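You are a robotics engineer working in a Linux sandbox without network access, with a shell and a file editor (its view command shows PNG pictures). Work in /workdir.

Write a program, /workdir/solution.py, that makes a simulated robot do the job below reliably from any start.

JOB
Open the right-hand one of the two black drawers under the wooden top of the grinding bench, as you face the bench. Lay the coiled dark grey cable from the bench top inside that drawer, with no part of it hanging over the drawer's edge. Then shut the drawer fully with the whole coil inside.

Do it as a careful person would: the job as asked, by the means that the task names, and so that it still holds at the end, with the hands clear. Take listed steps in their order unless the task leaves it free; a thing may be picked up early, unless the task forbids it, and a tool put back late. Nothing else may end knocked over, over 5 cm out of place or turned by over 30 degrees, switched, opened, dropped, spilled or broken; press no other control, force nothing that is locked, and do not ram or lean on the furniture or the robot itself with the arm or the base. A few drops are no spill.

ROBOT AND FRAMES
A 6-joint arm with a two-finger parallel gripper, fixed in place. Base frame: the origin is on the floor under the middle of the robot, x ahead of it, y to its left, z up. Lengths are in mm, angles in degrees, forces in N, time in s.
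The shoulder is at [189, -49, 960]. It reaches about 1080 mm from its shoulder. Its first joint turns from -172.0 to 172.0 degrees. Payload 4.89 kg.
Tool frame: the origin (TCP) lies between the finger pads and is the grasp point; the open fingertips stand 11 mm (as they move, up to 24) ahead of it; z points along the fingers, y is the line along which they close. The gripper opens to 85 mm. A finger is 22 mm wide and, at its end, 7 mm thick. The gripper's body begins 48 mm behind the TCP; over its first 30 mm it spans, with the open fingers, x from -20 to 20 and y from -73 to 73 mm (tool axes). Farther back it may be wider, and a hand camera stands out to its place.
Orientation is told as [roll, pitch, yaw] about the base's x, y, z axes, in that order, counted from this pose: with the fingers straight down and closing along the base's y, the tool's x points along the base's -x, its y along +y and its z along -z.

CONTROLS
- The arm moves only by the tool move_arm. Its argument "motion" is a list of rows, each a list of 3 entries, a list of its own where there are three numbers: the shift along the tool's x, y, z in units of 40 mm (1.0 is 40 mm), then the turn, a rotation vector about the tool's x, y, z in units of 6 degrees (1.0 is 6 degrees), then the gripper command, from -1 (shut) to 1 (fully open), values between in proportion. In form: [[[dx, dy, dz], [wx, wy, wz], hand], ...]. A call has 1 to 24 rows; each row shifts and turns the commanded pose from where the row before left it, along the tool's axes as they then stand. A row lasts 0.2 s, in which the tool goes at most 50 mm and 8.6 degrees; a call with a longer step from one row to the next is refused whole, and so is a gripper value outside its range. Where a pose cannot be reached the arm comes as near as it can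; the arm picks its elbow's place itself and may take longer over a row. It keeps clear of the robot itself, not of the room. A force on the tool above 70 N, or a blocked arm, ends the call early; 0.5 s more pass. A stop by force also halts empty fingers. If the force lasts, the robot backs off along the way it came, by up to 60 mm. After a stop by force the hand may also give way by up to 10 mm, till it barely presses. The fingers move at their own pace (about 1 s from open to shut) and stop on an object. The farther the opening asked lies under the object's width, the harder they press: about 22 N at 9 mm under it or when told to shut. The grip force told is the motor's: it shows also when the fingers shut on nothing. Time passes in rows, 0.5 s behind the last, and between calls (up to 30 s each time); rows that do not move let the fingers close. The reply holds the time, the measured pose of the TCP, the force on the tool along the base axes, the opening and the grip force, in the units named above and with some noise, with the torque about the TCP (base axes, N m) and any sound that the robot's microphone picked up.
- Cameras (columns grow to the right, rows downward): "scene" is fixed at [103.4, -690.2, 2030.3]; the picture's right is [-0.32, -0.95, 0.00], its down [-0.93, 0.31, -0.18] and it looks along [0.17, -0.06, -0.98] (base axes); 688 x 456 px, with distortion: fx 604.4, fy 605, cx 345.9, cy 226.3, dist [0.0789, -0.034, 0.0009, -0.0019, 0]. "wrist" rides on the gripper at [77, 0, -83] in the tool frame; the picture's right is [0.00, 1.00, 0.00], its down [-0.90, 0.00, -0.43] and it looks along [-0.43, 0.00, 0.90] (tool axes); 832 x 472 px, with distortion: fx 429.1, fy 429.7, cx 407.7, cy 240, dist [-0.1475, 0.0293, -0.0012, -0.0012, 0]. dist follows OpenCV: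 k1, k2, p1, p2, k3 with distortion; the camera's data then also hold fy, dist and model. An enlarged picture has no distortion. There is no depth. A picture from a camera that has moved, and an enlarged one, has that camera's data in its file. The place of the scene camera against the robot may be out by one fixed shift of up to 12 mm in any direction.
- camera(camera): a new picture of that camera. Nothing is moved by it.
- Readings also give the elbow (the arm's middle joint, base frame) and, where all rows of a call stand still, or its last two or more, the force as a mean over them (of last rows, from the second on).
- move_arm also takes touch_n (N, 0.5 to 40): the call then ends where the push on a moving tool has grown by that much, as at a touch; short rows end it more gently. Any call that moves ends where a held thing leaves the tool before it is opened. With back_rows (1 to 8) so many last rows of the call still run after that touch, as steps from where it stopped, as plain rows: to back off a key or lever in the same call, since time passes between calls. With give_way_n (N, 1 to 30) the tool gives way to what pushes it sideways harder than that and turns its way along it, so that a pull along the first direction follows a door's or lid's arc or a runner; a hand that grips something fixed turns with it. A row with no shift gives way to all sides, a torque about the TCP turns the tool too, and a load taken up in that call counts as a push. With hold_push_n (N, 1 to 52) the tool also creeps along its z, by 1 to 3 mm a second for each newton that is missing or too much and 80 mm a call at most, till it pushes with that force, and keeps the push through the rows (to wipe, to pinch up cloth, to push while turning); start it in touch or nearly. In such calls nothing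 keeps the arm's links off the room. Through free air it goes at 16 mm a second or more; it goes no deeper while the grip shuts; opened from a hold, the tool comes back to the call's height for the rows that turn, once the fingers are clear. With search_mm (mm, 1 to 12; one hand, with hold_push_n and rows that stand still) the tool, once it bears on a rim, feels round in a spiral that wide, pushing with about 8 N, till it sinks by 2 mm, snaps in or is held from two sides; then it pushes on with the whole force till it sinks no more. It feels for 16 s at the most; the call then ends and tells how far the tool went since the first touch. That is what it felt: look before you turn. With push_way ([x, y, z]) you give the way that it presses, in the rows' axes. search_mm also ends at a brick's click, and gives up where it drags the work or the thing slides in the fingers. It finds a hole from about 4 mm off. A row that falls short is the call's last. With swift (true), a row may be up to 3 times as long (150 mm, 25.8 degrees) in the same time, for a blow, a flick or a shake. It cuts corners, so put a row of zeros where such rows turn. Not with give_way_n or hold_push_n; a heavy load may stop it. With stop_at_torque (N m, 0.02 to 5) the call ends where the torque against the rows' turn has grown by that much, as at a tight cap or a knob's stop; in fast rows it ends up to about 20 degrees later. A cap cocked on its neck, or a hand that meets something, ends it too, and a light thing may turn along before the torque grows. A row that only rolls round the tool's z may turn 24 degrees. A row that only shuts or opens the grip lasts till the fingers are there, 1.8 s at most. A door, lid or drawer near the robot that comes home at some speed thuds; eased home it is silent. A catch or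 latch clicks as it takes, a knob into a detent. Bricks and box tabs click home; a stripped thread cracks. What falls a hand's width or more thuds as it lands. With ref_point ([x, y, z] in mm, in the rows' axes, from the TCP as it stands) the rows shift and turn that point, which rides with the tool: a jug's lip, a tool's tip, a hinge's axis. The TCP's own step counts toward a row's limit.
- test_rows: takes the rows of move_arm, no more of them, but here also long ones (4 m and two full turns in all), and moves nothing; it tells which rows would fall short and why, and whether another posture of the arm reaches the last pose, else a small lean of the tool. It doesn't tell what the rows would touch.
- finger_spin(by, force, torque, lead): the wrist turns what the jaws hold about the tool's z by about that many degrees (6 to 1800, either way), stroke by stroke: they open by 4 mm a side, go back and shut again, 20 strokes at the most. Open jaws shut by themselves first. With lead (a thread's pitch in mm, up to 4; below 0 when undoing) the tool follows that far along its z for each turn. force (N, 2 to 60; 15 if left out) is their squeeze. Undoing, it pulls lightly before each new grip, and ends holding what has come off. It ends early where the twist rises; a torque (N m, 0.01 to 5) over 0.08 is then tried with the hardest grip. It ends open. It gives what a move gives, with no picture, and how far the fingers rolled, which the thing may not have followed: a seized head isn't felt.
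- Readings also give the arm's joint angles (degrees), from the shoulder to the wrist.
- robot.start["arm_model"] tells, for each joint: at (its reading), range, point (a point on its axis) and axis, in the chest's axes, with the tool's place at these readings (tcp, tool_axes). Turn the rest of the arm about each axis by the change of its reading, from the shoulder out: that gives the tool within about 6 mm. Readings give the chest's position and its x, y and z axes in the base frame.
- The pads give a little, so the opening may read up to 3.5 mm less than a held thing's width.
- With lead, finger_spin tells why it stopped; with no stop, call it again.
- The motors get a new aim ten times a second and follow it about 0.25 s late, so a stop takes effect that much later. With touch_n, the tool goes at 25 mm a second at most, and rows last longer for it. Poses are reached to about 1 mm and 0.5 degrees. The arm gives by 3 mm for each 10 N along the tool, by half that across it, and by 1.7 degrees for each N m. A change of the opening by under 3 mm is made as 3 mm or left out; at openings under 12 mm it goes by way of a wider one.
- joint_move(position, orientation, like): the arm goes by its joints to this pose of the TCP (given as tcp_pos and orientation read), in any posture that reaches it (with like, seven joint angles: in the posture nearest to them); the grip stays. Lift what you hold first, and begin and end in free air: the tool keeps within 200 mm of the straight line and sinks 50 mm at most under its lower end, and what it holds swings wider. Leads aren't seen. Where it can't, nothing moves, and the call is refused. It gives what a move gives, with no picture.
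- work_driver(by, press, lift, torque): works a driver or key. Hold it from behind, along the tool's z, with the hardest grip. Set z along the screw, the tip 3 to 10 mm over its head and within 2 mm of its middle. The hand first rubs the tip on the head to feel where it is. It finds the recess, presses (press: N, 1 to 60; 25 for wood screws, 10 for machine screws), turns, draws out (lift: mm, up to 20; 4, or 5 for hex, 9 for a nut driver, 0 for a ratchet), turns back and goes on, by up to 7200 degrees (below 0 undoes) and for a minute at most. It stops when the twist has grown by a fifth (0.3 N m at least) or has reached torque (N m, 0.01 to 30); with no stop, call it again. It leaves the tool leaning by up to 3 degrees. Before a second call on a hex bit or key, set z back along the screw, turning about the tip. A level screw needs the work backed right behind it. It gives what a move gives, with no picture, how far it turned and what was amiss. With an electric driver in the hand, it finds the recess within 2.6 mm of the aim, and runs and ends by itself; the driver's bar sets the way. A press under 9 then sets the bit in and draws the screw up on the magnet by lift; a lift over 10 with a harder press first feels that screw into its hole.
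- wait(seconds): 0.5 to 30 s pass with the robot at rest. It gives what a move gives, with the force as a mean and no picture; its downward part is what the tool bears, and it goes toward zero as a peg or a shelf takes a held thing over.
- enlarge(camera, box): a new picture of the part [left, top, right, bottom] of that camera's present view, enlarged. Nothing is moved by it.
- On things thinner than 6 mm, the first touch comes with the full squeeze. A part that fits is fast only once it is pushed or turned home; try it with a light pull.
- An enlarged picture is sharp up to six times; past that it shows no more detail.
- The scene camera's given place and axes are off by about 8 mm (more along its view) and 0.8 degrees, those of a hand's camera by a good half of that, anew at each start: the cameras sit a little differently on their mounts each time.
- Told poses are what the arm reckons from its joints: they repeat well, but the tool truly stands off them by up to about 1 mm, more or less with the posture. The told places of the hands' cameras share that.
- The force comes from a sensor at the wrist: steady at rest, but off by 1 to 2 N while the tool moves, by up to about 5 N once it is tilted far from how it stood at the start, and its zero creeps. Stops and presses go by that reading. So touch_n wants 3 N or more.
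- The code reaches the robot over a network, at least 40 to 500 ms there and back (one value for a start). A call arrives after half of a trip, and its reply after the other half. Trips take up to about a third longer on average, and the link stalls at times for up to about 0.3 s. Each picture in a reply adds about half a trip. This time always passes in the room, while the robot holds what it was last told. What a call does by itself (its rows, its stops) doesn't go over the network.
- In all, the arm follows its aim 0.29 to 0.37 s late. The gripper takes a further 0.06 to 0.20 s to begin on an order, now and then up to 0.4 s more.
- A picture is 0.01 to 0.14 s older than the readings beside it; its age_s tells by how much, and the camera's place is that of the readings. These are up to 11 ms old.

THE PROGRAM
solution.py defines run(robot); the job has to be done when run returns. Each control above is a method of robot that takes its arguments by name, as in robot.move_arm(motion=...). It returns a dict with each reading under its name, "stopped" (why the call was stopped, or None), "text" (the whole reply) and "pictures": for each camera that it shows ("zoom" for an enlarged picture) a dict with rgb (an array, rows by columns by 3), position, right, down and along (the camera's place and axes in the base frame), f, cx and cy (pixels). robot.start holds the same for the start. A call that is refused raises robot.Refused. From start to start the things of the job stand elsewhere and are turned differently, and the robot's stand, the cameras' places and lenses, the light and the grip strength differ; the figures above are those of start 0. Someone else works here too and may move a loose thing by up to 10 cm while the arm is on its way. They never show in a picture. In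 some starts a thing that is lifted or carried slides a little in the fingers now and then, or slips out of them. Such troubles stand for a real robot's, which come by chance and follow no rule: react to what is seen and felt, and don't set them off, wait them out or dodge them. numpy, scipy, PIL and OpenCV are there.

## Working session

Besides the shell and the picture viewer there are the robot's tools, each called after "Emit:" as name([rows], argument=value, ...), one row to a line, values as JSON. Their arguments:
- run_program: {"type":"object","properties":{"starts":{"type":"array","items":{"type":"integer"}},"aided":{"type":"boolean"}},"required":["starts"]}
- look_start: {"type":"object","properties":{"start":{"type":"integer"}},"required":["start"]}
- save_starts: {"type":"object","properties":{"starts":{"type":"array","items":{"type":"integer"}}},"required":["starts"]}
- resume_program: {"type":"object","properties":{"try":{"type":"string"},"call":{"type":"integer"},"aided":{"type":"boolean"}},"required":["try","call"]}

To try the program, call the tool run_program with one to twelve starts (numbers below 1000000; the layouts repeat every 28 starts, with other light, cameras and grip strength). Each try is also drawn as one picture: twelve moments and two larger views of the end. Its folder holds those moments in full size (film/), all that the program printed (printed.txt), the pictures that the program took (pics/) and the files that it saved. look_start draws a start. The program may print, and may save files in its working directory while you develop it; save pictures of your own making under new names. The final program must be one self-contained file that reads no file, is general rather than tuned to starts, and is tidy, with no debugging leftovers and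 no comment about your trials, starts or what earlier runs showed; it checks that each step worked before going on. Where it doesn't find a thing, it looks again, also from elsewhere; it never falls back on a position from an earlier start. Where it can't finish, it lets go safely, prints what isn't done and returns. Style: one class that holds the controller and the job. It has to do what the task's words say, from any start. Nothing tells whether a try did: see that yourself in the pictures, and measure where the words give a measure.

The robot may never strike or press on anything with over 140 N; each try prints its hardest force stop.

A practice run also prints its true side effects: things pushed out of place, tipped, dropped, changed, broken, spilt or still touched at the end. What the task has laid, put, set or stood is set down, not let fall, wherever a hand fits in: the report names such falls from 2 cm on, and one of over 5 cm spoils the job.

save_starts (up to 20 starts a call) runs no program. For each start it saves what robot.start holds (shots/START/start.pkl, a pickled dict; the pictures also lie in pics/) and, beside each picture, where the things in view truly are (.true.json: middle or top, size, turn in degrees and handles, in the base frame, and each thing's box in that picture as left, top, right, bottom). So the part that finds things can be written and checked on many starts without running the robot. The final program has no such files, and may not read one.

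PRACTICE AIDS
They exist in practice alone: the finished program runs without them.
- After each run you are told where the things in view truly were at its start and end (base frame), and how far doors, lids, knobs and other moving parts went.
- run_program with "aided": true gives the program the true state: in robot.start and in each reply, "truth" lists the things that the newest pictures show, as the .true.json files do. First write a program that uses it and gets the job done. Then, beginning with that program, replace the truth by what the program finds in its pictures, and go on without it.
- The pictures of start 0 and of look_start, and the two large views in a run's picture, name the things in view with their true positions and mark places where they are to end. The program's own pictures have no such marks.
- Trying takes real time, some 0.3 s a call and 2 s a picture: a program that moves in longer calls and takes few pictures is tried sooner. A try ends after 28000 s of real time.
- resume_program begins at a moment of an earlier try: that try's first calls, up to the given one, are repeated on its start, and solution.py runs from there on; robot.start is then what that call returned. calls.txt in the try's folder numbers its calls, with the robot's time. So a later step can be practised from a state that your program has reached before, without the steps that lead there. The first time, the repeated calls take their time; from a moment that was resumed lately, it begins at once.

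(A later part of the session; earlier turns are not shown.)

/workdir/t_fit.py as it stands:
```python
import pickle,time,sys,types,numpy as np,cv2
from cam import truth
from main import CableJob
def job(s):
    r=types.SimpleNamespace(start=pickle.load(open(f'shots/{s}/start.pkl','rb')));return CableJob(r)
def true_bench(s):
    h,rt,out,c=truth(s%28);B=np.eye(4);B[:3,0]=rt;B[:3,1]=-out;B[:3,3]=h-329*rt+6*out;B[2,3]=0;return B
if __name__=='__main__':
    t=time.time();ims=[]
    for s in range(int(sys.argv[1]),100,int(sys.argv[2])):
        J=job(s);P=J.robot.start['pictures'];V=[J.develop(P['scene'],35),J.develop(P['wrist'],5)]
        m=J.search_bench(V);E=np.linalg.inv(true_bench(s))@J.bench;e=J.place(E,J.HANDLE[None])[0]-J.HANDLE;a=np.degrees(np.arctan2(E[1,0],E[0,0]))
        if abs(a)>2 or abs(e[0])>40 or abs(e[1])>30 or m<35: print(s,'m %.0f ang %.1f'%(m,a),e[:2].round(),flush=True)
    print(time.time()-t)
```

```bash
cd /workdir; cut -c1-230 runs/018_start31/log.txt | sed -n 1,200p | tail -n 130; ls runs/018_start31 runs/018_start31/pics
```

```text
  = hover_over_coil([194.2 301.3 911. ]) -> NS grip [132.  -1.  16.] c [208.1 302.9 911. ] drop [ 284.8 -124.9  774.8]  [0.9s] travel 290.0
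#36 t80 move_arm 2  p[172.7 258.5 960. ] F[0.6 0.3 0.3] op 52.4 gf 0.0 q[-22  61  27  95  75 116]
#37 t83 move_arm 13 {'touch_n': 5} p[169.3 262.6 922.8] F[1.  0.7 0.7] op 52.4 gf 0.1 q[-22  62  31  99  75 116] STOP stopped in row 13: the force on the tool changed by as much as was ask
#38 t84 move_arm 1  p[169.2 261.7 927.2] F[ 1.1  0.1 -0.3] op 52.4 gf 0.1 q[-22  62  30  99  75 116]
#39 t86 move_arm 1  p[170.2 261.3 928.8] F[ 1.7 -2.2  3.7] op 23.2 gf 24.2 q[-22  62  30  99  76 116]
#40 camera {'camera': 'wrist'}
  = ring_search(NS, arr(472, 832), [-750.00, -20], [750.00, 650.00], 911.00, fn) -> [[216. 325. 911.], 0.51]  [0.0s] travel 290.0
  = coil_on_top(NS) -> [216.6 322.  911. ]  [0.0s] travel 290.0
#41 t87 move_arm 1  p[169.3 261.7 927.3] F[ 1.   0.4 -0.4] op 52.1 gf 0.2 q[-22  62  30  99  75 116]
#42 t89 move_arm 5  p[179.4 257.4 996.4] F[ 0.8 -0.1 -0.4] op 52.1 gf 0.0 q[-23  62  19  88  75 115]
  ! grip_coil: RuntimeError the fingers did not close round the coil's wall
  ! stow_coil: RuntimeError the fingers did not close round the coil's wall
PRINT Trouble while trying to lay the coil in it: the fingers did not close round the coil's wall.
  = let_go() -> None  [0.0s] travel 290.0
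#43 t91 move_arm 1  p[179.3 257.2 997. ] F[ 1.2  0.1 -0.7] op 85.3 gf 0.1 q[-23  62  18  88  75 115]
#44 t96 move_arm 22  p[ 359.7   32.2 1221.6] F[ 1.2  1.  -0.6] op 85.3 gf 0.1 q[-46  36  35  72  63 -59]
#45 camera {'camera': 'wrist'}
  = look_at([200, 340, 900.00], 580, 32, 19.74) -> NS  [0.1s] travel 290.0
  = ring_search(NS, arr(472, 832), [-750.00, -20], [750.00, 650.00], 911.00, fn) -> [[195. 310. 911.], 0.96]  [0.0s] travel 290.0
  = coil_on_top(NS) -> [198.8 308.8 911. ]  [0.0s] travel 290.0
#46 t99 move_arm 11  p[ -20.4  121.4 1212.8] F[ 0.3 -0.8  1.6] op 85.3 gf 0.1 q[  2  36  41  85 123  19]
#47 camera {'camera': 'wrist'}
  = look_at([260, 340, 900.00], 580, 32, -36.36) -> NS  [0.1s] travel 290.0
  = ring_search(NS, arr(472, 832), [-750.00, -20], [750.00, 650.00], 911.00, fn) -> [[195. 310. 911.], 1.00]  [0.0s] travel 290.0
  = coil_on_top(NS) -> [195.2 309.7 911. ]  [0.0s] travel 290.0
  = map_things([195.2 309.7 911. ]) -> None  [0.1s] travel 290.0
  = plan_pick([195.2 309.7 911. ], None) -> NS grip [108.  -1.  16.] c [195.2 309.7 911. ] drop [ 178.7 -111.   774.8]  [0.2s] travel 290.0
#48 t105 move_arm 21  p[146.4 278.7 996.8] F[ 1.1 -0.  -0.1] op 52.1 gf 0.0 q[-19  61  24  97  80 143]
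#49 camera {'camera': 'wrist'}
  = ring_search(NS, arr(472, 832), [-750.00, -20], [750.00, 650.00], 911.00, fn) -> [[219. 307. 911.], 0.72]  [0.0s] travel 290.0
  = coil_on_top(NS) -> [219.2 314.5 911. ]  [0.0s] travel 290.0
  = map_things([219.2 314.5 911. ]) -> None  [0.1s] travel 290.0
  = plan_pick([219.2 314.5 911. ], [108.  -1.  16.]) -> NS grip [108.  -1.  16.] c [219.2 314.5 911. ] drop [ 178.7 -111.   774.8]  [0.2s] travel 290.0
#50 t107 move_arm 1  p[170.4 283.8 996.6] F[ 0.7  0.2 -0.3] op 52.1 gf 0.0 q[-20  64  16  93  80 142]
#51 camera {'camera': 'wrist'}
  = ring_search(NS, arr(472, 832), [-750.00, -20], [750.00, 650.00], 911.00, fn) -> [[216. 307. 911.], 0.74]  [0.0s] travel 290.0
  = coil_on_top(NS) -> [215.2 313.2 911. ]  [0.0s] travel 290.0
  = hover_over_coil([195.2 309.7 911. ]) -> NS grip [108.  -1.  16.] c [215.2 313.2 911. ] drop [ 178.7 -111.   774.8]  [0.8s] travel 290.0
#52 t108 move_arm 2  p[164.5 286.8 958.8] F[ 1.  -0.1  0.5] op 52.1 gf 0.2 q[-20  64  23 100  80 142]
#53 t112 move_arm 13 {'touch_n': 5} p[163.2 291.5 922.5] F[1.2 0.4 0.8] op 52.1 gf 0.1 q[-20  65  26 104  80 142] STOP stopped in row 13: the force on the tool changed by as much as was ask
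#54 t113 move_arm 1  p[163.3 291.6 927.4] F[ 0.8  0.1 -0.6] op 52.1 gf 0.1 q[-20  65  26 103  80 142]
#55 t114 move_arm 1  p[162.9 290.  929. ] F[-1.9 -3.6  5.1] op 28.4 gf 23.2 q[-20  64  26 103  80 142]
#56 camera {'camera': 'wrist'}
  = ring_search(NS, arr(472, 832), [-750.00, -20], [750.00, 650.00], 911.00, fn) -> [[237. 322. 911.], 0.54]  [0.0s] travel 290.0
  = coil_on_top(NS) -> [234.6 321.9 911. ]  [0.0s] travel 290.0
#57 t117 move_arm 1  p[163.1 289.6 929.1] F[ 0.8  0.3 -0.1] op 52.1 gf 0.1 q[-20  64  26 103  80 143]
#58 t119 move_arm 5  p[170.6 283.2 997.1] F[ 0.3  0.4 -0.8] op 52.1 gf 0.0 q[-21  64  17  93  80 142]
  ! grip_coil: RuntimeError the fingers did not close round the coil's wall
  ! stow_coil: RuntimeError the fingers did not close round the coil's wall
PRINT Trouble while trying to lay the coil in it: the fingers did not close round the coil's wall.
  = let_go() -> None  [0.0s] travel 290.0
#59 t120 move_arm 1  p[170.6 283.2 997.1] F[ 0.3  0.3 -0.8] op 84.8 gf 0.0 q[-21  64  17  93  80 142]
#60 t126 move_arm 24  p[ 352.2   53.7 1206.9] F[ 1.3  0.4 -0.8] op 84.8 gf 0.1 q[-44  38  34  73  64 -44]
#61 t127 move_arm 2  p[ 358.8   31.8 1222.7] F[ 1.7  0.3 -0.3] op 84.8 gf 0.0 q[-46  36  35  71  63 -59]
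#62 camera {'camera': 'wrist'}
  = look_at([200, 340, 900.00], 580, 32, 19.74) -> NS  [0.1s] travel 290.0
  = ring_search(NS, arr(472, 832), [-750.00, -20], [750.00, 650.00], 911.00, fn) -> [[207. 316. 911.], 0.97]  [0.0s] travel 290.0
  = coil_on_top(NS) -> [210.6 316.1 911. ]  [0.0s] travel 290.0
#63 t131 move_arm 11  p[ -19.2  120.6 1213.4] F[ 0.6 -0.9  1.1] op 84.8 gf 0.0 q[  2  35  41  85 122  19]
#64 camera {'camera': 'wrist'}
  = look_at([260, 340, 900.00], 580, 32, -36.36) -> NS  [0.1s] travel 290.0
  = ring_search(NS, arr(472, 832), [-750.00, -20], [750.00, 650.00], 911.00, fn) -> [[207. 316. 911.], 1.00]  [0.0s] travel 290.0
  = coil_on_top(NS) -> [206.4 315.9 911. ]  [0.0s] travel 290.0
  = map_things([206.4 315.9 911. ]) -> None  [0.1s] travel 290.0
  = plan_pick([206.4 315.9 911. ], None) -> NS grip [132.  -1.  24.] c [206.4 315.9 911. ] drop [178.  -93.7 775.1]  [0.2s] travel 290.0
#65 t137 move_arm 19  p[179.5 261.9 998.1] F[1.6 0.2 0.1] op 52.1 gf 0.1 q[-25  58  29  97  68 114]
#66 camera {'camera': 'wrist'}
  = ring_search(NS, arr(472, 832), [-750.00, -20], [750.00, 650.00], 911.00, fn) -> [[228. 316. 911.], 0.72]  [0.0s] travel 290.0
  = coil_on_top(NS) -> [224.4 323.2 911. ]  [0.0s] travel 290.0
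  = map_things([224.4 323.2 911. ]) -> None  [0.1s] travel 290.0
  = plan_pick([224.4 323.2 911. ], [132.  -1.  24.]) -> NS grip [132.  -1.  24.] c [224.4 323.2 911. ] drop [178.  -93.7 775.1]  [0.2s] travel 290.0
#67 t139 move_arm 1  p[196.6 268.3 997.3] F[ 1.4 -0.1  0. ] op 52.1 gf 0.0 q[-26  62  22  93  68 113]
#68 camera {'camera': 'wrist'}
  = ring_search(NS, arr(472, 832), [-750.00, -20], [750.00, 650.00], 911.00, fn) -> [[228. 316. 911.], 0.76]  [0.0s] travel 290.0
  = coil_on_top(NS) -> [225.9 323.  911. ]  [0.0s] travel 290.0
  = hover_over_coil([206.4 315.9 911. ]) -> NS grip [132.  -1.  24.] c [225.9 323.  911. ] drop [178.  -93.7 775.1]  [0.9s] travel 290.0
#69 t141 move_arm 2  p[192.5 274.9 959.7] F[ 1.2 -0.  -0.2] op 52.1 gf 0.0 q[-25  62  26  98  68 114]
#70 t144 move_arm 13 {'touch_n': 5} p[187.8 280.5 922.9] F[0.9 0.4 0.8] op 52.1 gf 0.0 q[-25  64  29 102  68 114] STOP stopped in row 13: the force on the tool changed by as much as was ask
#71 t145 move_arm 1  p[188.5 279.5 928.3] F[ 1.2  0.1 -0.5] op 52.1 gf 0.1 q[-25  63  29 102  68 114]
#72 t147 move_arm 1  p[187.9 279.  929.6] F[ 0.3 -2.2  3.1] op 21.6 gf 23.8 q[-25  64  28 101  68 114]
#73 camera {'camera': 'wrist'}
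  = ring_search(NS, arr(472, 832), [-750.00, -20], [750.00, 650.00], 911.00, fn) -> [[237. 343. 911.], 0.55]  [0.0s] travel 290.0
  = coil_on_top(NS) -> [236.6 338.1 911. ]  [0.0s] travel 290.0
#74 t148 move_arm 1  p[189.2 279.  927.7] F[1.4 0.3 0.3] op 52.1 gf 0.0 q[-25  64  29 102  68 114]
#75 t150 move_arm 5  p[197.5 269.  997.7] F[ 1.6  0.4 -0.8] op 52.1 gf 0.1 q[-26  62  22  93  68 113]
  ! grip_coil: RuntimeError the fingers did not close round the coil's wall
  ! stow_coil: RuntimeError the fingers did not close round the coil's wall
PRINT Trouble while trying to lay the coil in it: the fingers did not close round the coil's wall.
  = let_go() -> None  [0.0s] travel 290.0
#76 t152 move_arm 1  p[196.5 269.3 997.7] F[ 1.6  0.2 -0.7] op 85.3 gf 0.0 q[-26  62  22  93  68 113]
#77 t157 move_arm 22  p[ 358.9   32.1 1222.6] F[ 1.4  0.4 -0.8] op 85.3 gf 0.1 q[-46  35  35  72  63 -59]
#78 camera {'camera': 'wrist'}
  = look_at([200, 340, 900.00], 580, 32, 19.74) -> NS  [0.1s] travel 290.0
  = ring_search(NS, arr(472, 832), [-750.00, -20], [750.00, 650.00], 911.00, fn) -> [[216. 328. 911.], 0.97]  [0.0s] travel 290.0
  = coil_on_top(NS) -> [220.1 328.  911. ]  [0.0s] travel 290.0
#79 t161 move_arm 11  p[ -21.2  121.1 1212.9] F[ 0.7 -0.6  1.2] op 85.3 gf 0.1 q[  2  36  40  85 123  19]
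#80 camera {'camera': 'wrist'}
  = look_at([260, 340, 900.00], 580, 32, -36.36) -> NS  [0.1s] travel 290.0
  = ring_search(NS, arr(472, 832), [-750.00, -20], [750.00, 650.00], 911.00, fn) -> [[216. 328. 911.], 1.00]  [0.0s] travel 290.0
  = coil_on_top(NS) -> [215.9 327.6 911. ]  [0.0s] travel 290.0
  = map_things([215.9 327.6 911. ]) -> None  [0.1s] travel 290.0
  = plan_pick([215.9 327.6 911. ], None) -> NS grip [120.  -1.  24.] c [215.9 327.6 911. ] drop [178.  -93.7 775.1]  [0.2s] travel 290.0
#81 t166 move_arm 20  p[178.2 280.  997.6] F[1.7 0.1 0.3] op 52.1 gf 0.2 q[-24  59  30 103  70 128]
#82 camera {'camera': 'wrist'}
  = ring_search(NS, arr(472, 832), [-750.00, -20], [750.00, 650.00], 911.00, fn) -> [[237. 325. 911.], 0.71]  [0.0s] travel 290.0
  = coil_on_top(NS) -> [237.1 332.1 911. ]  [0.0s] travel 290.0
  = map_things([237.1 332.1 911. ]) -> None  [0.1s] travel 290.0
  = plan_pick([237.1 332.1 911. ], [120.  -1.  24.]) -> NS grip [120.  -1.  24.] c [237.1 332.1 911. ] drop [178.  -93.7 775.1]  [0.2s] travel 290.0
#83 t168 move_arm 1  p[199.5 283.9 997.5] F[ 0.8  0.2 -0.5] op 52.1 gf 0.0 q[-25  61  24 100  70 127]
#84 camera {'camera': 'wrist'}
  = ring_search(NS, arr(472, 832), [-750.00, -20], [750.00, 650.00], 911.00, fn) -> [[234. 325. 911.], 0.73]  [0.0s] travel 290.0
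  = coil_on_top(NS) -> [232.8 330.5 911. ]  [0.0s] travel 290.0
  = hover_over_coil([215.9 327.6 911. ]) -> NS grip [120.  -1.  24.] c [232.8 330.5 911. ] drop [178.  -93.7 775.1]  [0.9s] travel 290.0
#85 t169 move_arm 2  p[191.5 289.5 959.8] F[ 1.5 -0.1 -0.2] op 52.1 gf 0.1 q[-24  62  29 105  70 127]
#86 t173 move_arm 13 {'touch_n': 5} p[186.7 296.8 922.8] F[2.  0.2 1.2] op 52.1 gf 0.1 q[-24  64  30 109  70 128] STOP stopped in row 13: the force on the tool changed by as much as was ask
#87 t174 move_arm 1  p[187.3 295.3 927.7] F[ 1.8 -0.1 -0.2] op 52.1 gf 0.1 q[-24  64  30 108  70 128]
#88 t175 move_arm 1  p[186.8 295.1 929.9] F[-1.6 -3.3  3.1] op 25.7 gf 23.4 q[-24  64  30 108  71 128]
#89 camera {'camera': 'wrist'}
  = ring_search(NS, arr(472, 832), [-750.00, -20], [750.00, 650.00], 911.00, fn) -> [[252. 343. 911.], 0.55]  [0.0s] travel 290.0
  = coil_on_top(NS) -> [250.7 340.2 911. ]  [0.0s] travel 290.0
#90 t178 move_arm 1  p[186.6 295.  929.9] F[ 1.8 -0.  -0.7] op 52.1 gf 0.0 q[-24  63  30 108  71 128]
#91 t179 move_arm 5  p[198.9 284.2 996.8] F[ 1.8  0.2 -0.8] op 52.1 gf 0.0 q[-25  61  24 100  70 127]
  ! grip_coil: RuntimeError the fingers did not close round the coil's wall
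  ! stow_coil: RuntimeError the fingers did not close round the coil's wall
PRINT Trouble while trying to lay the coil in it: the fingers did not close round the coil's wall.
  = let_go() -> None  [0.0s] travel 290.0
#92 t181 move_arm 1  p[199.  284.3 997.7] F[ 2.  -0.  -0.6] op 85.3 gf 0.0 q[-25  61  24 100  70 127]
#93 t186 move_arm 24  p[ 359.    31.9 1222.3] F[ 1.8 -0.  -0.2] op 85.3 gf 0.0 q[-46  35  36  72  62 -59]
#94 camera {'camera': 'wrist'}
  = look_at([200, 340, 900.00], 580, 32, 19.74) -> NS  [0.1s] travel 290.0
runs/018_start31:
calls.txt
film
film.png
log.txt
pics
printed.txt
solution.py
states.pkl

runs/018_start31/pics:
000_scene.json
000_scene.png
000_wrist.json
000_wrist.png
002_wrist.json
002_wrist.png
005_wrist.json
005_wrist.png
007_wrist.json
007_wrist.png
036_wrist.json
036_wrist.png
039_wrist.json
039_wrist.png
041_wrist.json
041_wrist.png
044_wrist.json
044_wrist.png
046_wrist.json
046_wrist.png
052_wrist.json
052_wrist.png
059_wrist.json
059_wrist.png
061_wrist.json
061_wrist.png
064_wrist.json
064_wrist.png
066_wrist.json
066_wrist.png
072_wrist.json
072_wrist.png
080_wrist.json
080_wrist.png
082_wrist.json
082_wrist.png
085_wrist.json
085_wrist.png
087_wrist.json
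087_wrist.png
093_wrist.json
093_wrist.png
099_wrist.json
099_wrist.png
102_wrist.json
102_wrist.png
104_wrist.json
104_wrist.png
106_wrist.json
106_wrist.png
112_wrist.json
112_wrist.png
118_wrist.json
118_wrist.png
121_wrist.json
121_wrist.png
123_wrist.json
123_wrist.png
125_wrist.json
125_wrist.png
133_wrist.json
133_wrist.png
136_wrist.json
136_wrist.png
138_wrist.json
138_wrist.png
140_wrist.json
140_wrist.png
146_wrist.json
146_wrist.png
152_wrist.json
152_wrist.png
154_wrist.json
154_wrist.png
156_wrist.json
156_wrist.png
158_wrist.json
158_wrist.png
```

```bash
cd /workdir; cat rep.py; cat mont.py; cut -c1-200 runs/018_start31/log.txt | sed -n 1,72p; python3 mont.py viz/a.png 2 830 runs/018_start31/pics/041_wrist.png runs/018_start31/pics/044_wrist.png runs/018_start31/pics/046_wrist.png runs/018_start31/pics/052_wrist.png
```

```text
"""offline: views of a run"""
import glob,json,pickle,cv2,numpy as np,os
from t_fit import job,true_bench
np.set_printoptions(suppress=True,precision=1,linewidth=170)
def pic(f):
    p=json.load(open(f.replace('.png','.json')));p['rgb']=cv2.imread(f)[...,::-1].copy();return p
def views(run):
    run=glob.glob(f'runs/{run}*')[0];s=int(run.split('start')[1]);J=job(s if s<100 else s%28)
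    S=pickle.load(open(run+'/states.pkl','rb'));out=[]
    fs=sorted(glob.glob(run+'/pics/*.png'));fs=[f for f in fs if '_zoom' not in f]
    J.camera_mount=np.linalg.inv(S[1]['aim'])@J.camera_pose(pic(fs[1]))
    for f,st in zip(fs,S):
        p=pic(f);assert np.abs(np.subtract(p['position'],st['pos'])).max()<1,(f,st['pos'])
        J.reading=st['reading'];v=J.develop(p,35 if 'scene' in f else 5);v.st=st;v.file=f;v.rgb=p['rgb'];out.append(v)
    return J,out
def at(J,v):
    J.bench=v.st['bench'];J.handle=v.st['handle'].copy();J.travel=v.st['travel'];J.reading=v.st['reading'];J.aim=v.st['aim'];return v
import sys,cv2,numpy as np
out=sys.argv[1];cols=int(sys.argv[2]);w=int(sys.argv[3]);fs=sys.argv[4:]
ims=[]
for f in fs:
    im=cv2.imread(f);h=int(w*472/832)
    s=min(w/im.shape[1],h/im.shape[0]);im=cv2.resize(im,None,fx=s,fy=s,interpolation=cv2.INTER_AREA if s<1 else cv2.INTER_CUBIC)
    c=np.zeros((h,w,3),np.uint8);c[:min(h,im.shape[0]),:min(w,im.shape[1])]=im[:h,:w]
    cv2.putText(c,f.replace('runs/','').replace('pics/','')[-30:],(3,14),0,.45,(0,255,255),1);ims.append(c)
while len(ims)%cols: ims.append(np.zeros_like(ims[0]))
cv2.imwrite(out,np.vstack([np.hstack(ims[i:i+cols]) for i in range(0,len(ims),cols)]))
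  = refine_bench([NS, NS], arr(30, 3), [30, 20, 14, 10]) -> 123.44  [0.4s] travel 0.0
  = search_bench([NS, NS]) -> 123.44  [1.6s] travel 0.0
#1 t5 move_arm 12  p[ 207.7 -126.1 1321.2] F[-0.1  0.4  0.5] op 85.3 gf 0.0 q[-37   8  56  70  91 -35]
#2 camera {'camera': 'wrist'}
  = look_at([250, 90, 880], 600, 30, -5) -> NS  [0.1s] travel 0.0
  = refine_bench([NS, NS, NS], arr(30, 3), [30, 20, 14, 10]) -> 183.63  [0.6s] travel 0.0
  = search_bench([NS, NS, NS]) -> 183.63  [2.4s] travel 0.0
#3 t11 move_arm 13  p[ 329.8 -138.6  958.9] F[1.8 0.1 0.5] op 85.3 gf 0.0 q[-58  11 118 147  63 -54]
#4 camera {'camera': 'wrist'}
  = look_at([329.   6. 828.], 300, 58, 0) -> NS  [0.1s] travel 0.0
  = refine_bench([NS, NS], [[270.2  10.  695.4]], [20, 12, 8, 4, 3, 2]) -> 12.48  [0.0s] travel 0.0
  = find_handle(NS) -> [316.7   2.  798. ]  [0.0s] travel 0.0
#5 t14 move_arm 9  p[ 229.9 -196.2 1250.9] F[ 4.  -0.7  0.8] op 85.3 gf 0.1 q[-68 -24 118 125  38 -53]
#6 camera {'camera': 'wrist'}
  = look_at([230, 250, 1170], 560, 84) -> NS  [0.1s] travel 0.0
  = drawer_legs([290.00, 165.00, 135.00, 100.00, 60.00, 270.00, 255.00, 240.00]) -> [[[78.  0.  1.  0.], 103.57], [[52.  0.  1.  0.], 290.00]]  [0.3s] travel 0.0
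#7 t18 move_arm 16  p[328.9 -46.  809.3] F[ 4.5 -2.   2.2] op 35.9 gf 0.1 q[-58  62 110 240  33  70]
#8 t23 move_arm 23 {'touch_n': 5} p[329.3  14.2 796.6] F[ 4.3 -3.5  1.7] op 35.9 gf 0.1 q[-52  66 100 236  38  74] STOP stopped in row 18: the force on the tool changed by as much as was ask
#9 t25 move_arm 5  p[329.4 -46.3 810. ] F[ 5.1 -1.7  2.2] op 35.9 gf 0.2 q[-58  62 110 239  33  70]
  = feel_front() -> None  [0.3s] travel 0.0
  = survey() -> None  [4.7s] travel 0.0
  = drawer_legs([290.00, 165.00, 135.00, 100.00, 60.00, 270.00, 255.00, 240.00]) -> [[[78.  0.  1.  0.], 103.57], [[52.  0.  1.  0.], 290.00]]  [0.2s] travel 0.0
#10 t26 move_arm 1  p[329.3 -46.2 809.8] F[ 5.1 -1.7  2.5] op 35.9 gf 0.2 q[-58  62 110 239  33  70]
#11 t29 move_arm 10 {'touch_n': 8} p[329.4   0.3 799.5] F[ 5.3 -2.3  2.5] op 35.9 gf 0.1 q[-54  65 103 237  37  73]
#12 t30 move_arm 1  p[329.4   0.3 799.4] F[ 5.4 -3.   2.6] op 11.1 gf 23.7 q[-54  65 103 237  37  74]
  = take_drawer([78.  0.  1.  0.]) -> None  [0.0s] travel 0.0
#13 t33 move_arm 13 {'touch_n': 40} p[328.9 -21.5 799.2] F[4.6 3.3 2.4] op 11.1 gf 23.8 q[-56  65 106 240  35  73]
#14 t35 move_arm 3 {'touch_n': 25} p[328.2 -49.4 799.5] F[5.7 2.6 2.5] op 11.1 gf 24.4 q[-59  64 110 242  32  72]
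#15 t38 move_arm 6 {'touch_n': 25} p[ 327.3 -101.9  799.5] F[6.1 3.2 1.8] op 11.1 gf 23.9 q[-65  63 117 243  27  66]
  = slide_drawer([78.  0.  1.  0.], 103.57) -> None  [0.0s] travel 103.6
#16 t40 move_arm 1  p[ 327.3 -101.9  799.5] F[ 4.9 -1.5  1.9] op 29.7 gf 0.1 q[-65  63 117 243  27  67]
#17 t44 move_arm 14 {'touch_n': 12} p[ 327.1 -102.2  802.5] F[ 3.3 -0.4  0.7] op 29.7 gf 0.1 q[-59  42 125 199  46  43]
#18 t45 move_arm 1  p[ 327.2 -102.3  802.3] F[ 3.5 -1.2  1.2] op 11.9 gf 23.8 q[-59  41 125 198  47  43]
  = change_grip([78.  0.  1.  0.], [52.  0.  1.  0.]) -> None  [0.0s] travel 103.6
#19 t48 move_arm 7 {'touch_n': 25} p[ 326.2 -161.9  802.2] F[1.8 4.  1. ] op 11.9 gf 23.5 q[-66  38 133 197  43  34]
#20 t52 move_arm 7 {'touch_n': 25} p[ 325.  -224.6  802.3] F[-0.1  4.9  1.3] op 11.9 gf 23.5 q[-75  34 140 192  40  23]
#21 t55 move_arm 7 {'touch_n': 25} p[ 324.  -287.1  802.2] F[1.2 4.9 1.3] op 11.9 gf 24.1 q[-85  29 146 180  38   7]
  = slide_drawer([52.  0.  1.  0.], 290.00) -> None  [0.0s] travel 290.0
#22 t57 move_arm 1  p[ 324.  -287.2  802.3] F[ 3.4 -0.2  1.1] op 36.5 gf 0.0 q[-85  29 146 180  38   7]
#23 t58 move_arm 4  p[ 325.5 -326.4  832.1] F[ 2.8 -1.   1.1] op 36.5 gf 0.0 q[-92  17 148 162  38  -4]
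  = leave_drawer() -> None  [0.0s] travel 290.0
#24 t60 move_arm 1  p[ 325.2 -326.4  832. ] F[ 3.  -0.9  0.9] op 85.3 gf 0.1 q[-92  17 148 162  38  -4]
#25 t63 move_arm 8  p[ 436.3 -234.6  970.8] F[ 1.6 -0.4  0. ] op 85.3 gf 0.0 q[-70  12 107 123  65 -26]
#26 t66 move_arm 9  p[ 323.3 -165.6 1131.2] F[-0.8 -0.3  0.2] op 85.3 gf 0.1 q[-44  15  73  79  99 -44]
#27 camera {'camera': 'wrist'}
  = look_at([323.97, -124.00, 800], 440, 13) -> NS  [0.4s] travel 290.0
  = drawer_travel(NS) -> 288.00  [0.0s] travel 290.0
  = open_drawer() -> None  [0.7s] travel 290.0
#28 t68 move_arm 8  p[ 265.5   62.7 1278.1] F[ 1.   0.1 -0.3] op 85.3 gf 0.1 q[-33  30  37  82  82 -59]
#29 camera {'camera': 'wrist'}
  = look_at([200, 340, 900.00], 580, 32, 19.74) -> NS  [0.1s] travel 290.0
  = ring_search(NS, arr(472, 832), [-750.00, -20], [750.00, 650.00], 911.00, fn) -> [[195. 295. 911.], 1.00]  [0.0s] travel 290.0
  = coil_on_top(NS) -> [198.3 296.2 911. ]  [0.0s] travel 290.0
#30 t71 move_arm 9  p[  -1.3   26.5 1325.1] F[ 0.3 -0.1  0.8] op 85.3 gf 0.2 q[ -3  21  44  79 113   8]
#31 camera {'camera': 'wrist'}
  = look_at([260, 340, 900.00], 580, 32, -36.36) -> NS  [0.1s] travel 290.0
  = ring_search(NS, arr(472, 832), [-750.00, -20], [750.00, 650.00], 911.00, fn) -> [[192. 301. 911.], 1.00]  [0.0s] travel 290.0
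  = coil_on_top(NS) -> [194.2 301.3 911. ]  [0.0s] travel 290.0
  = map_things([194.2 301.3 911. ]) -> None  [0.1s] travel 290.0
  = plan_pick([194.2 301.3 911. ], None) -> NS grip [132.  -1.  16.] c [194.2 301.3 911. ] drop [ 284.8 -124.9  774.8]  [0.3s] travel 290.0
#32 t76 move_arm 19  p[162.3 253.1 997.1] F[ 1.  -0.  -0.2] op 52.4 gf 0.1 q[-22  59  24  91  76 116]
#33 camera {'camera': 'wrist'}
  = ring_search(NS, arr(472, 832), [-750.00, -20], [750.00, 650.00], 911.00, fn) -> [[216. 298. 911.], 0.72]  [0.0s] travel 290.0
  = coil_on_top(NS) -> [211.8 305.5 911. ]  [0.0s] travel 290.0
  = map_things([211.8 305.5 911. ]) -> None  [0.1s] travel 290.0
  = plan_pick([211.8 305.5 911. ], [132.  -1.  16.]) -> NS grip [132.  -1.  16.] c [211.8 305.5 911. ] drop [ 284.8 -124.9  774.8]  [0.2s] travel 290.0
#34 t78 move_arm 1  p[179.2 257.5 998.3] F[ 0.9  0.5 -0.4] op 52.4 gf 0.0 q[-23  62  18  88  75 115]
#35 camera {'camera': 'wrist'}
  = ring_search(NS, arr(472, 832), [-750.00, -20], [750.00, 650.00], 911.00, fn) -> [[213. 298. 911.], 0.77]  [0.0s] travel 290.0
  = coil_on_top(NS) -> [208.1 302.9 911. ]  [0.0s] travel 290.0
  = hover_over_coil([194.2 301.3 911. ]) -> NS grip [132.  -1.  16.] c [208.1 302.9 911. ] drop [ 284.8 -124.9  774.8]  [0.9s] travel 290.0
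#36 t80 move_arm 2  p[172.7 258.5 960. ] F[0.6 0.3 0.3] op 52.4 gf 0.0 q[-22  61  27  95  75 116]
```

View /workdir/viz/a.png

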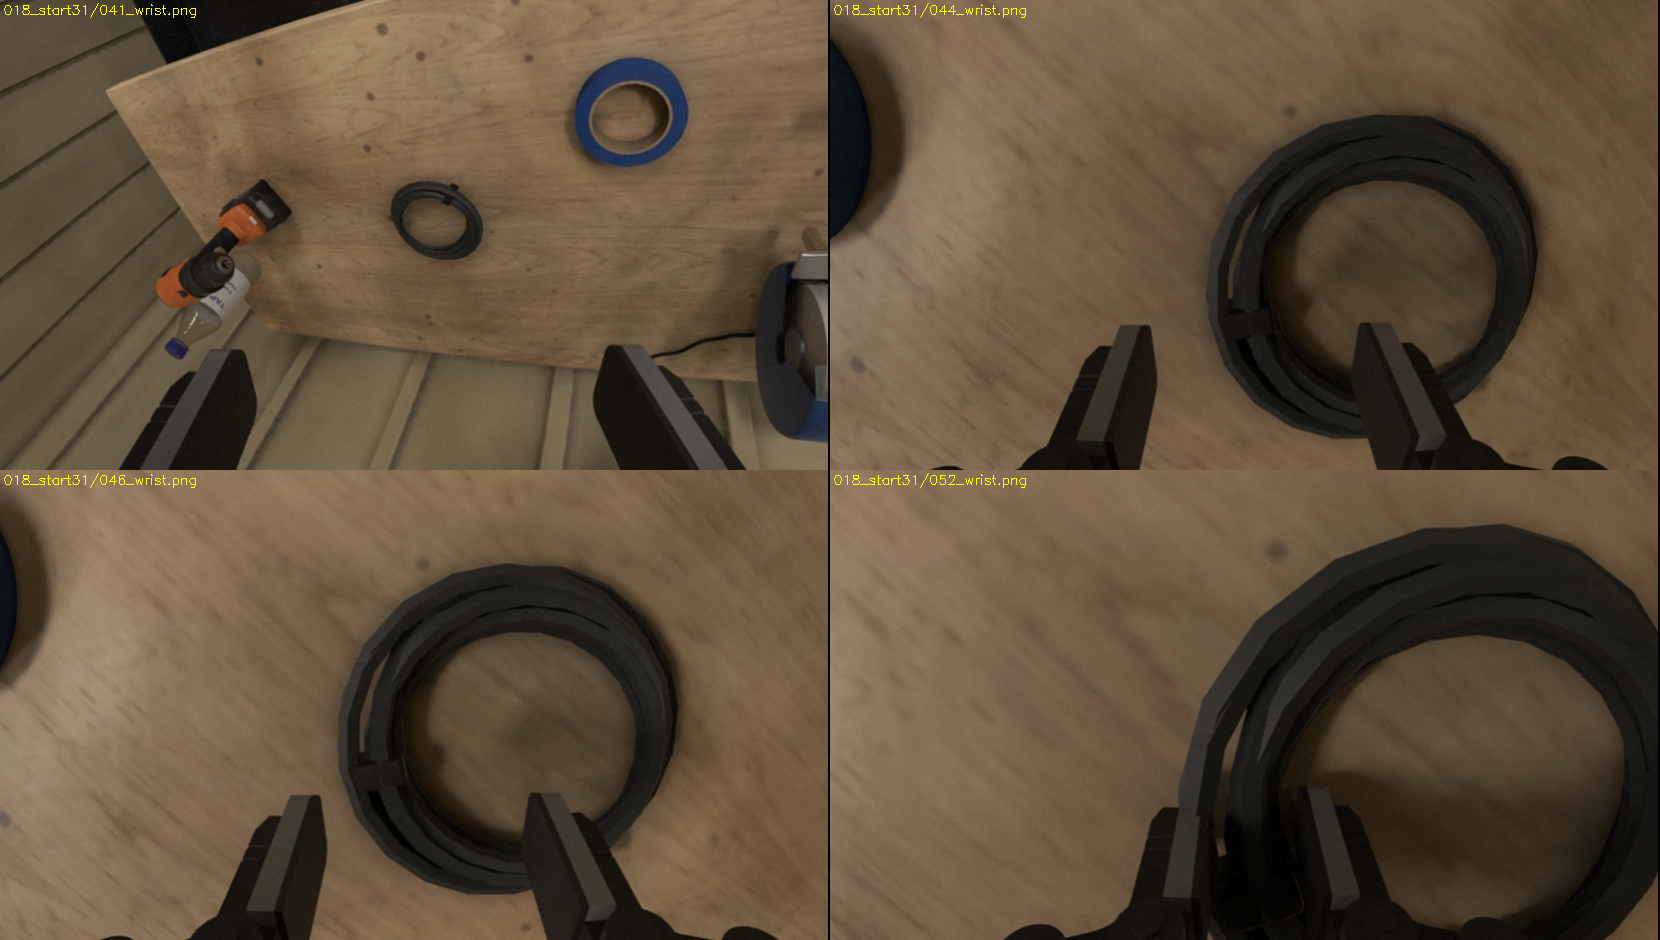

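```bash
cd /workdir; grep -n "grip_coil" runs/018_start48/log.txt | head -3; cut -c1-210 runs/018_start48/log.txt | awk '/hover_over_coil/{f=1} f{print; n++} n>45{exit}'; echo ======; for s in 42 47; do echo "--- $s"; cut -c1-250 runs/018_start$s/log.txt | head -n 24; done
```

```text
72:  = grip_coil(NS grip [204.   1.  32.] c [305.8 434.1 911. ] drop [ 379.8 -144.4  774.4]) -> None  [0.1s] travel 290.0
  = hover_over_coil([303.6 439.5 911. ]) -> NS grip [204.   1.  32.] c [305.8 434.1 911. ] drop [ 379.8 -144.4  774.4]  [0.4s] travel 290.0
#33 t78 move_arm 2  p[311.7 374.  959.4] F[-0.5  0.2  0.5] op 52.0 gf 0.0 q[  33   65   27  112  115 -131]
#34 t82 move_arm 13 {'touch_n': 5} p[321.7 378.5 923.6] F[-0.7 -0.1  0.9] op 52.0 gf 0.4 q[  32   67   28  115  115 -132] STOP stopped in row 13: the force on the tool changed by as much as was ask
#35 t83 move_arm 1  p[320.6 377.5 928.7] F[-0.5  0.2 -0.6] op 52.0 gf 0.1 q[  33   67   28  115  115 -132]
#36 t85 move_arm 1  p[320.5 377.9 929.9] F[-1.6  0.6  2.9] op 26.5 gf 37.7 q[  33   67   28  115  115 -132]
#37 camera {'camera': 'wrist'}
  = ring_search(NS, arr(472, 832), [-750.00, -20], [750.00, 650.00], 911.00, fn) -> [[312. 436. 911.], 0.62]  [0.0s] travel 290.0
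  = coil_on_top(NS) -> [306.5 429.1 911. ]  [0.0s] travel 290.0
  = grip_coil(NS grip [204.   1.  32.] c [305.8 434.1 911. ] drop [ 379.8 -144.4  774.4]) -> None  [0.1s] travel 290.0
#38 t86 move_arm 4  p[300.6 374.8 997.2] F[-0.3  0.8 -3.3] op 22.4 gf 37.2 q[  34   65   20  105  115 -130]
#39 t90 move_arm 15  p[ 381.6 -145.3 1000.3] F[-0.6 -0.1 -3.2] op 22.4 gf 37.4 q[ 14   4 114 118 122 -92]
#40 t92 move_arm 4  p[ 381.9 -145.2  899.2] F[-0.5 -0.2 -2.6] op 22.4 gf 37.2 q[ 14  12 121 135 122 -92]
#41 t96 move_arm 24 {'touch_n': 10} p[ 381.1 -145.3  833.2] F[-0.4 -0.4 -3.4] op 22.1 gf 37.5 q[ 14  21 124 146 122 -92] STOP stopped in row 16: the force on the tool changed by as much as was ask
#42 t97 move_arm 1  p[ 381.3 -145.3  833.5] F[-0.  -0.4  0.1] op 42.5 gf 0.0 q[ 14  21 124 146 122 -92]
  = set_coil_down(774.41) -> None  [0.0s] travel 290.0
  ! carry_coil: RuntimeError the coil did not get down to the drawer's floor
  ! stow_coil: RuntimeError the coil did not get down to the drawer's floor
PRINT Trouble while trying to lay the coil in it: the coil did not get down to the drawer's floor.
  = let_go() -> None  [0.0s] travel 290.0
#43 t99 move_arm 1  p[ 381.3 -145.3  833.5] F[-0.2 -0.2  0.1] op 85.3 gf 0.1 q[ 14  21 124 146 122 -92]
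#44 t101 move_arm 6  p[ 438.4  -26.9 1023.2] F[-0.6 -0.1 -0.3] op 85.3 gf 0.1 q[ 13  14  98 124 114 -78]
#45 t104 move_arm 9  p[ 399.9   90.2 1250. ] F[0.  0.  0.2] op 85.3 gf 0.2 q[  4  32  34  60  66 -56]
#46 camera {'camera': 'wrist'}
  = look_at([200, 340, 900.00], 580, 32, 24.82) -> NS  [0.3s] travel 290.0
  = ring_search(NS, arr(472, 832), [-750.00, -20], [750.00, 650.00], 911.00, fn) -> [[528. 280. 911.], 0.49]  [0.0s] travel 290.0
  = coil_on_top(NS) -> [525.8 280.7 911. ]  [0.0s] travel 290.0
#47 t107 move_arm 11  p[  16.1  106.2 1231.3] F[-0.1  0.6  0.4] op 85.3 gf 0.2 q[ 55  24  54  84 119  25]
#48 camera {'camera': 'wrist'}
  = look_at([260, 340, 900.00], 580, 32, -31.32) -> NS  [0.1s] travel 290.0
  = ring_search(NS, arr(472, 832), [-750.00, -20], [750.00, 650.00], 911.00, fn) -> [[699. 631. 911.], 0.24]  [0.0s] travel 290.0
  = coil_on_top(NS) -> None  [0.0s] travel 290.0
#49 t110 move_arm 6  p[ 204.8  118.4 1317.2] F[0.1 0.1 0.1] op 85.3 gf 0.0 q[ 29  30  26  63  91 -15]
#50 camera {'camera': 'wrist'}
  = look_at([230, 340, 900.00], 580, 32, -3.25) -> NS  [0.1s] travel 290.0
  = ring_search(NS, arr(472, 832), [-750.00, -20], [750.00, 650.00], 911.00, fn) -> [[510. 496. 911.], 0.26]  [0.0s] travel 290.0
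  = coil_on_top(NS) -> None  [0.0s] travel 290.0
#51 t113 move_arm 9  p[-100.9   68.1 1276. ] F[-0.1  0.2  0.1] op 85.3 gf 0.0 q[52 15 58 89 81  1]
#52 camera {'camera': 'wrist'}
  = look_at([-200, 340, 900.00], 580, 32, 11.97) -> NS  [0.1s] travel 290.0
  = ring_search(NS, arr(472, 832), [-750.00, -20], [750.00, 650.00], 911.00, fn) -> [[-315.  448.  911.], 0.25]  [0.0s] travel 290.0
  = coil_on_top(NS) -> None  [0.0s] travel 290.0
#53 t116 move_arm 13  p[ 383.5  123.1 1309.9] F[-0.2  0.4  0.2] op 85.3 gf 0.0 q[ 17  37  18  65  97 -23]
#54 camera {'camera': 'wrist'}
  = look_at([480, 340, 900.00], 580, 32, -12.03) -> NS  [0.1s] travel 290.0
  = ring_search(NS, arr(472, 832), [-750.00, -20], [750.00, 650.00], 911.00, fn) -> [[528. 274. 911.], 0.49]  [0.0s] travel 290.0
  = coil_on_top(NS) -> [528.6 275.3 911. ]  [0.0s] travel 290.0
======
--- 42
  = refine_bench([NS, NS], arr(30, 3), [30, 20, 14, 10]) -> 92.35  [0.5s] travel 0.0
  = search_bench([NS, NS]) -> 92.35  [1.7s] travel 0.0
#1 t5 move_arm 12  p[ 207.1 -126.5 1320.9] F[ 0.6 -0.1  0.3] op 85.2 gf 0.0 q[-86  27  31  64  91 -37]
#2 camera {'camera': 'wrist'}
  = look_at([250, 90, 880], 600, 30, -5) -> NS  [0.1s] travel 0.0
  = refine_bench([NS, NS, NS], arr(30, 3), [30, 20, 14, 10]) -> 147.91  [0.7s] travel 0.0
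  = search_bench([NS, NS, NS]) -> 147.91  [2.7s] travel 0.0
#3 t12 move_arm 13  p[ 295.5 -137.2  956. ] F[1.5 0.7 0.5] op 85.2 gf 0.1 q[-97  20 109 158  72 -40]
#4 camera {'camera': 'wrist'}
  = look_at([329.   6. 828.], 300, 58, 0) -> NS  [0.1s] travel 0.0
  = refine_bench([NS, NS], [[223.9  36.  748. ]], [20, 12, 8, 4, 3, 2]) -> 13.03  [0.0s] travel 0.0
  = find_handle(NS) -> [327.1   7.5 798. ]  [0.0s] travel 0.0
#5 t15 move_arm 9  p[ 151.  -190.  1248.8] F[1.4 1.6 0.9] op 85.2 gf 0.1 q[-98 -13 114 152  56 -26]
#6 camera {'camera': 'wrist'}
  = look_at([230, 250, 1170], 560, 84) -> NS  [0.1s] travel 0.0
  = drawer_legs([290.00, 165.00, 135.00, 100.00, 60.00, 270.00, 255.00, 240.00]) -> [[[78.  0.  1.  0.], 106.07], [[78.  0.  1.  0.], 165.00]]  [0.6s] travel 0.0
#7 t20 move_arm 16  p[340.4 -38.8 877.8] F[ 1.  -0.7  0.2] op 48.7 gf 0.2 q[-102   60   90  222   37   68] STOP stopped in row 16: the force on the tool passed its limit at 71 N (the
  ! feel_front: RuntimeError the arm was held up on its way
  ! survey: RuntimeError the arm was held up on its way
PRINT Trouble while trying to find the drawer: the arm was held up on its way.
  = let_go() -> None  [0.0s] travel 0.0
  = refine_bench([NS, NS], arr(30, 3), [30, 20, 14, 10]) -> 90.24  [0.5s] travel 0.0
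  = search_bench([NS, NS]) -> 90.24  [1.8s] travel 0.0
#8 t23 move_arm 1  p[312.9 -24.6 878.8] F[2.  1.7 1.1] op 85.2 gf 0.0 q[-102   60   90  222   37   68]
--- 47
  = refine_bench([NS, NS], arr(30, 3), [30, 20, 14, 10]) -> 73.06  [0.4s] travel 0.0
  = search_bench([NS, NS]) -> 73.06  [1.6s] travel 0.0
#1 t4 move_arm 9  p[ 207.2 -186.1 1286.9] F[-0.9  0.3 -0.3] op 85.0 gf 0.1 q[-88  15  56  83  85 -39]
#2 camera {'camera': 'wrist'}
  = look_at([250, 90, 880], 600, 30, -5) -> NS  [0.1s] travel 0.0
  = refine_bench([NS, NS, NS], arr(30, 3), [30, 20, 14, 10]) -> 142.15  [0.6s] travel 0.0
  = search_bench([NS, NS, NS]) -> 142.15  [2.4s] travel 0.0
#3 t10 move_arm 11  p[ 329.6 -139.2  958.1] F[-0.5  2.   0.6] op 85.0 gf 0.0 q[-99  29  93 143  65 -48]
#4 camera {'camera': 'wrist'}
  = look_at([329.   6. 828.], 300, 58, 0) -> NS  [0.1s] travel 0.0
  = refine_bench([NS, NS], [[223.8  46.  802.2]], [20, 12, 8, 4, 3, 2]) -> 21.12  [0.0s] travel 0.0
  = find_handle(NS) -> [334.8  14.  798. ]  [0.0s] travel 0.0
#5 t12 move_arm 9  p[ 229.7 -196.9 1251.2] F[-0.2  3.   0.5] op 85.0 gf 0.0 q[-103    1  100  141   44  -40]
#6 camera {'camera': 'wrist'}
  = look_at([230, 250, 1170], 560, 84) -> NS  [0.1s] travel 0.0
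  = drawer_legs([290.00, 165.00, 135.00, 100.00, 60.00, 270.00, 255.00, 240.00]) -> [[[78.  0.  1.  0.], 103.57], [[78.  0.  1.  0.], 290.00]]  [0.3s] travel 0.0
#7 t15 move_arm 4  p[ 263.7 -100.7 1199.7] F[0.3 2.8 0.3] op 36.8 gf 0.1 q[-98  18  92 159  41 -13]
#8 t18 move_arm 12  p[341.6 -37.3 880.9] F[-0.7  1.1  6.1] op 48.3 gf 2.9 q[-98  64  80 217  38  69] STOP stopped in row 12: the force on the tool passed its limit at 74 N (the
  ! feel_front: RuntimeError the arm was held up on its way
  ! survey: RuntimeError the arm was held up on its way
PRINT Trouble while trying to find the drawer: the arm was held up on its way.
  = let_go() -> None  [0.0s] travel 0.0
  = refine_bench([NS, NS], arr(30, 3), [30, 20, 14, 10]) -> 71.52  [0.4s] travel 0.0
  = search_bench([NS, NS]) -> 71.52  [1.6s] travel 0.0
```

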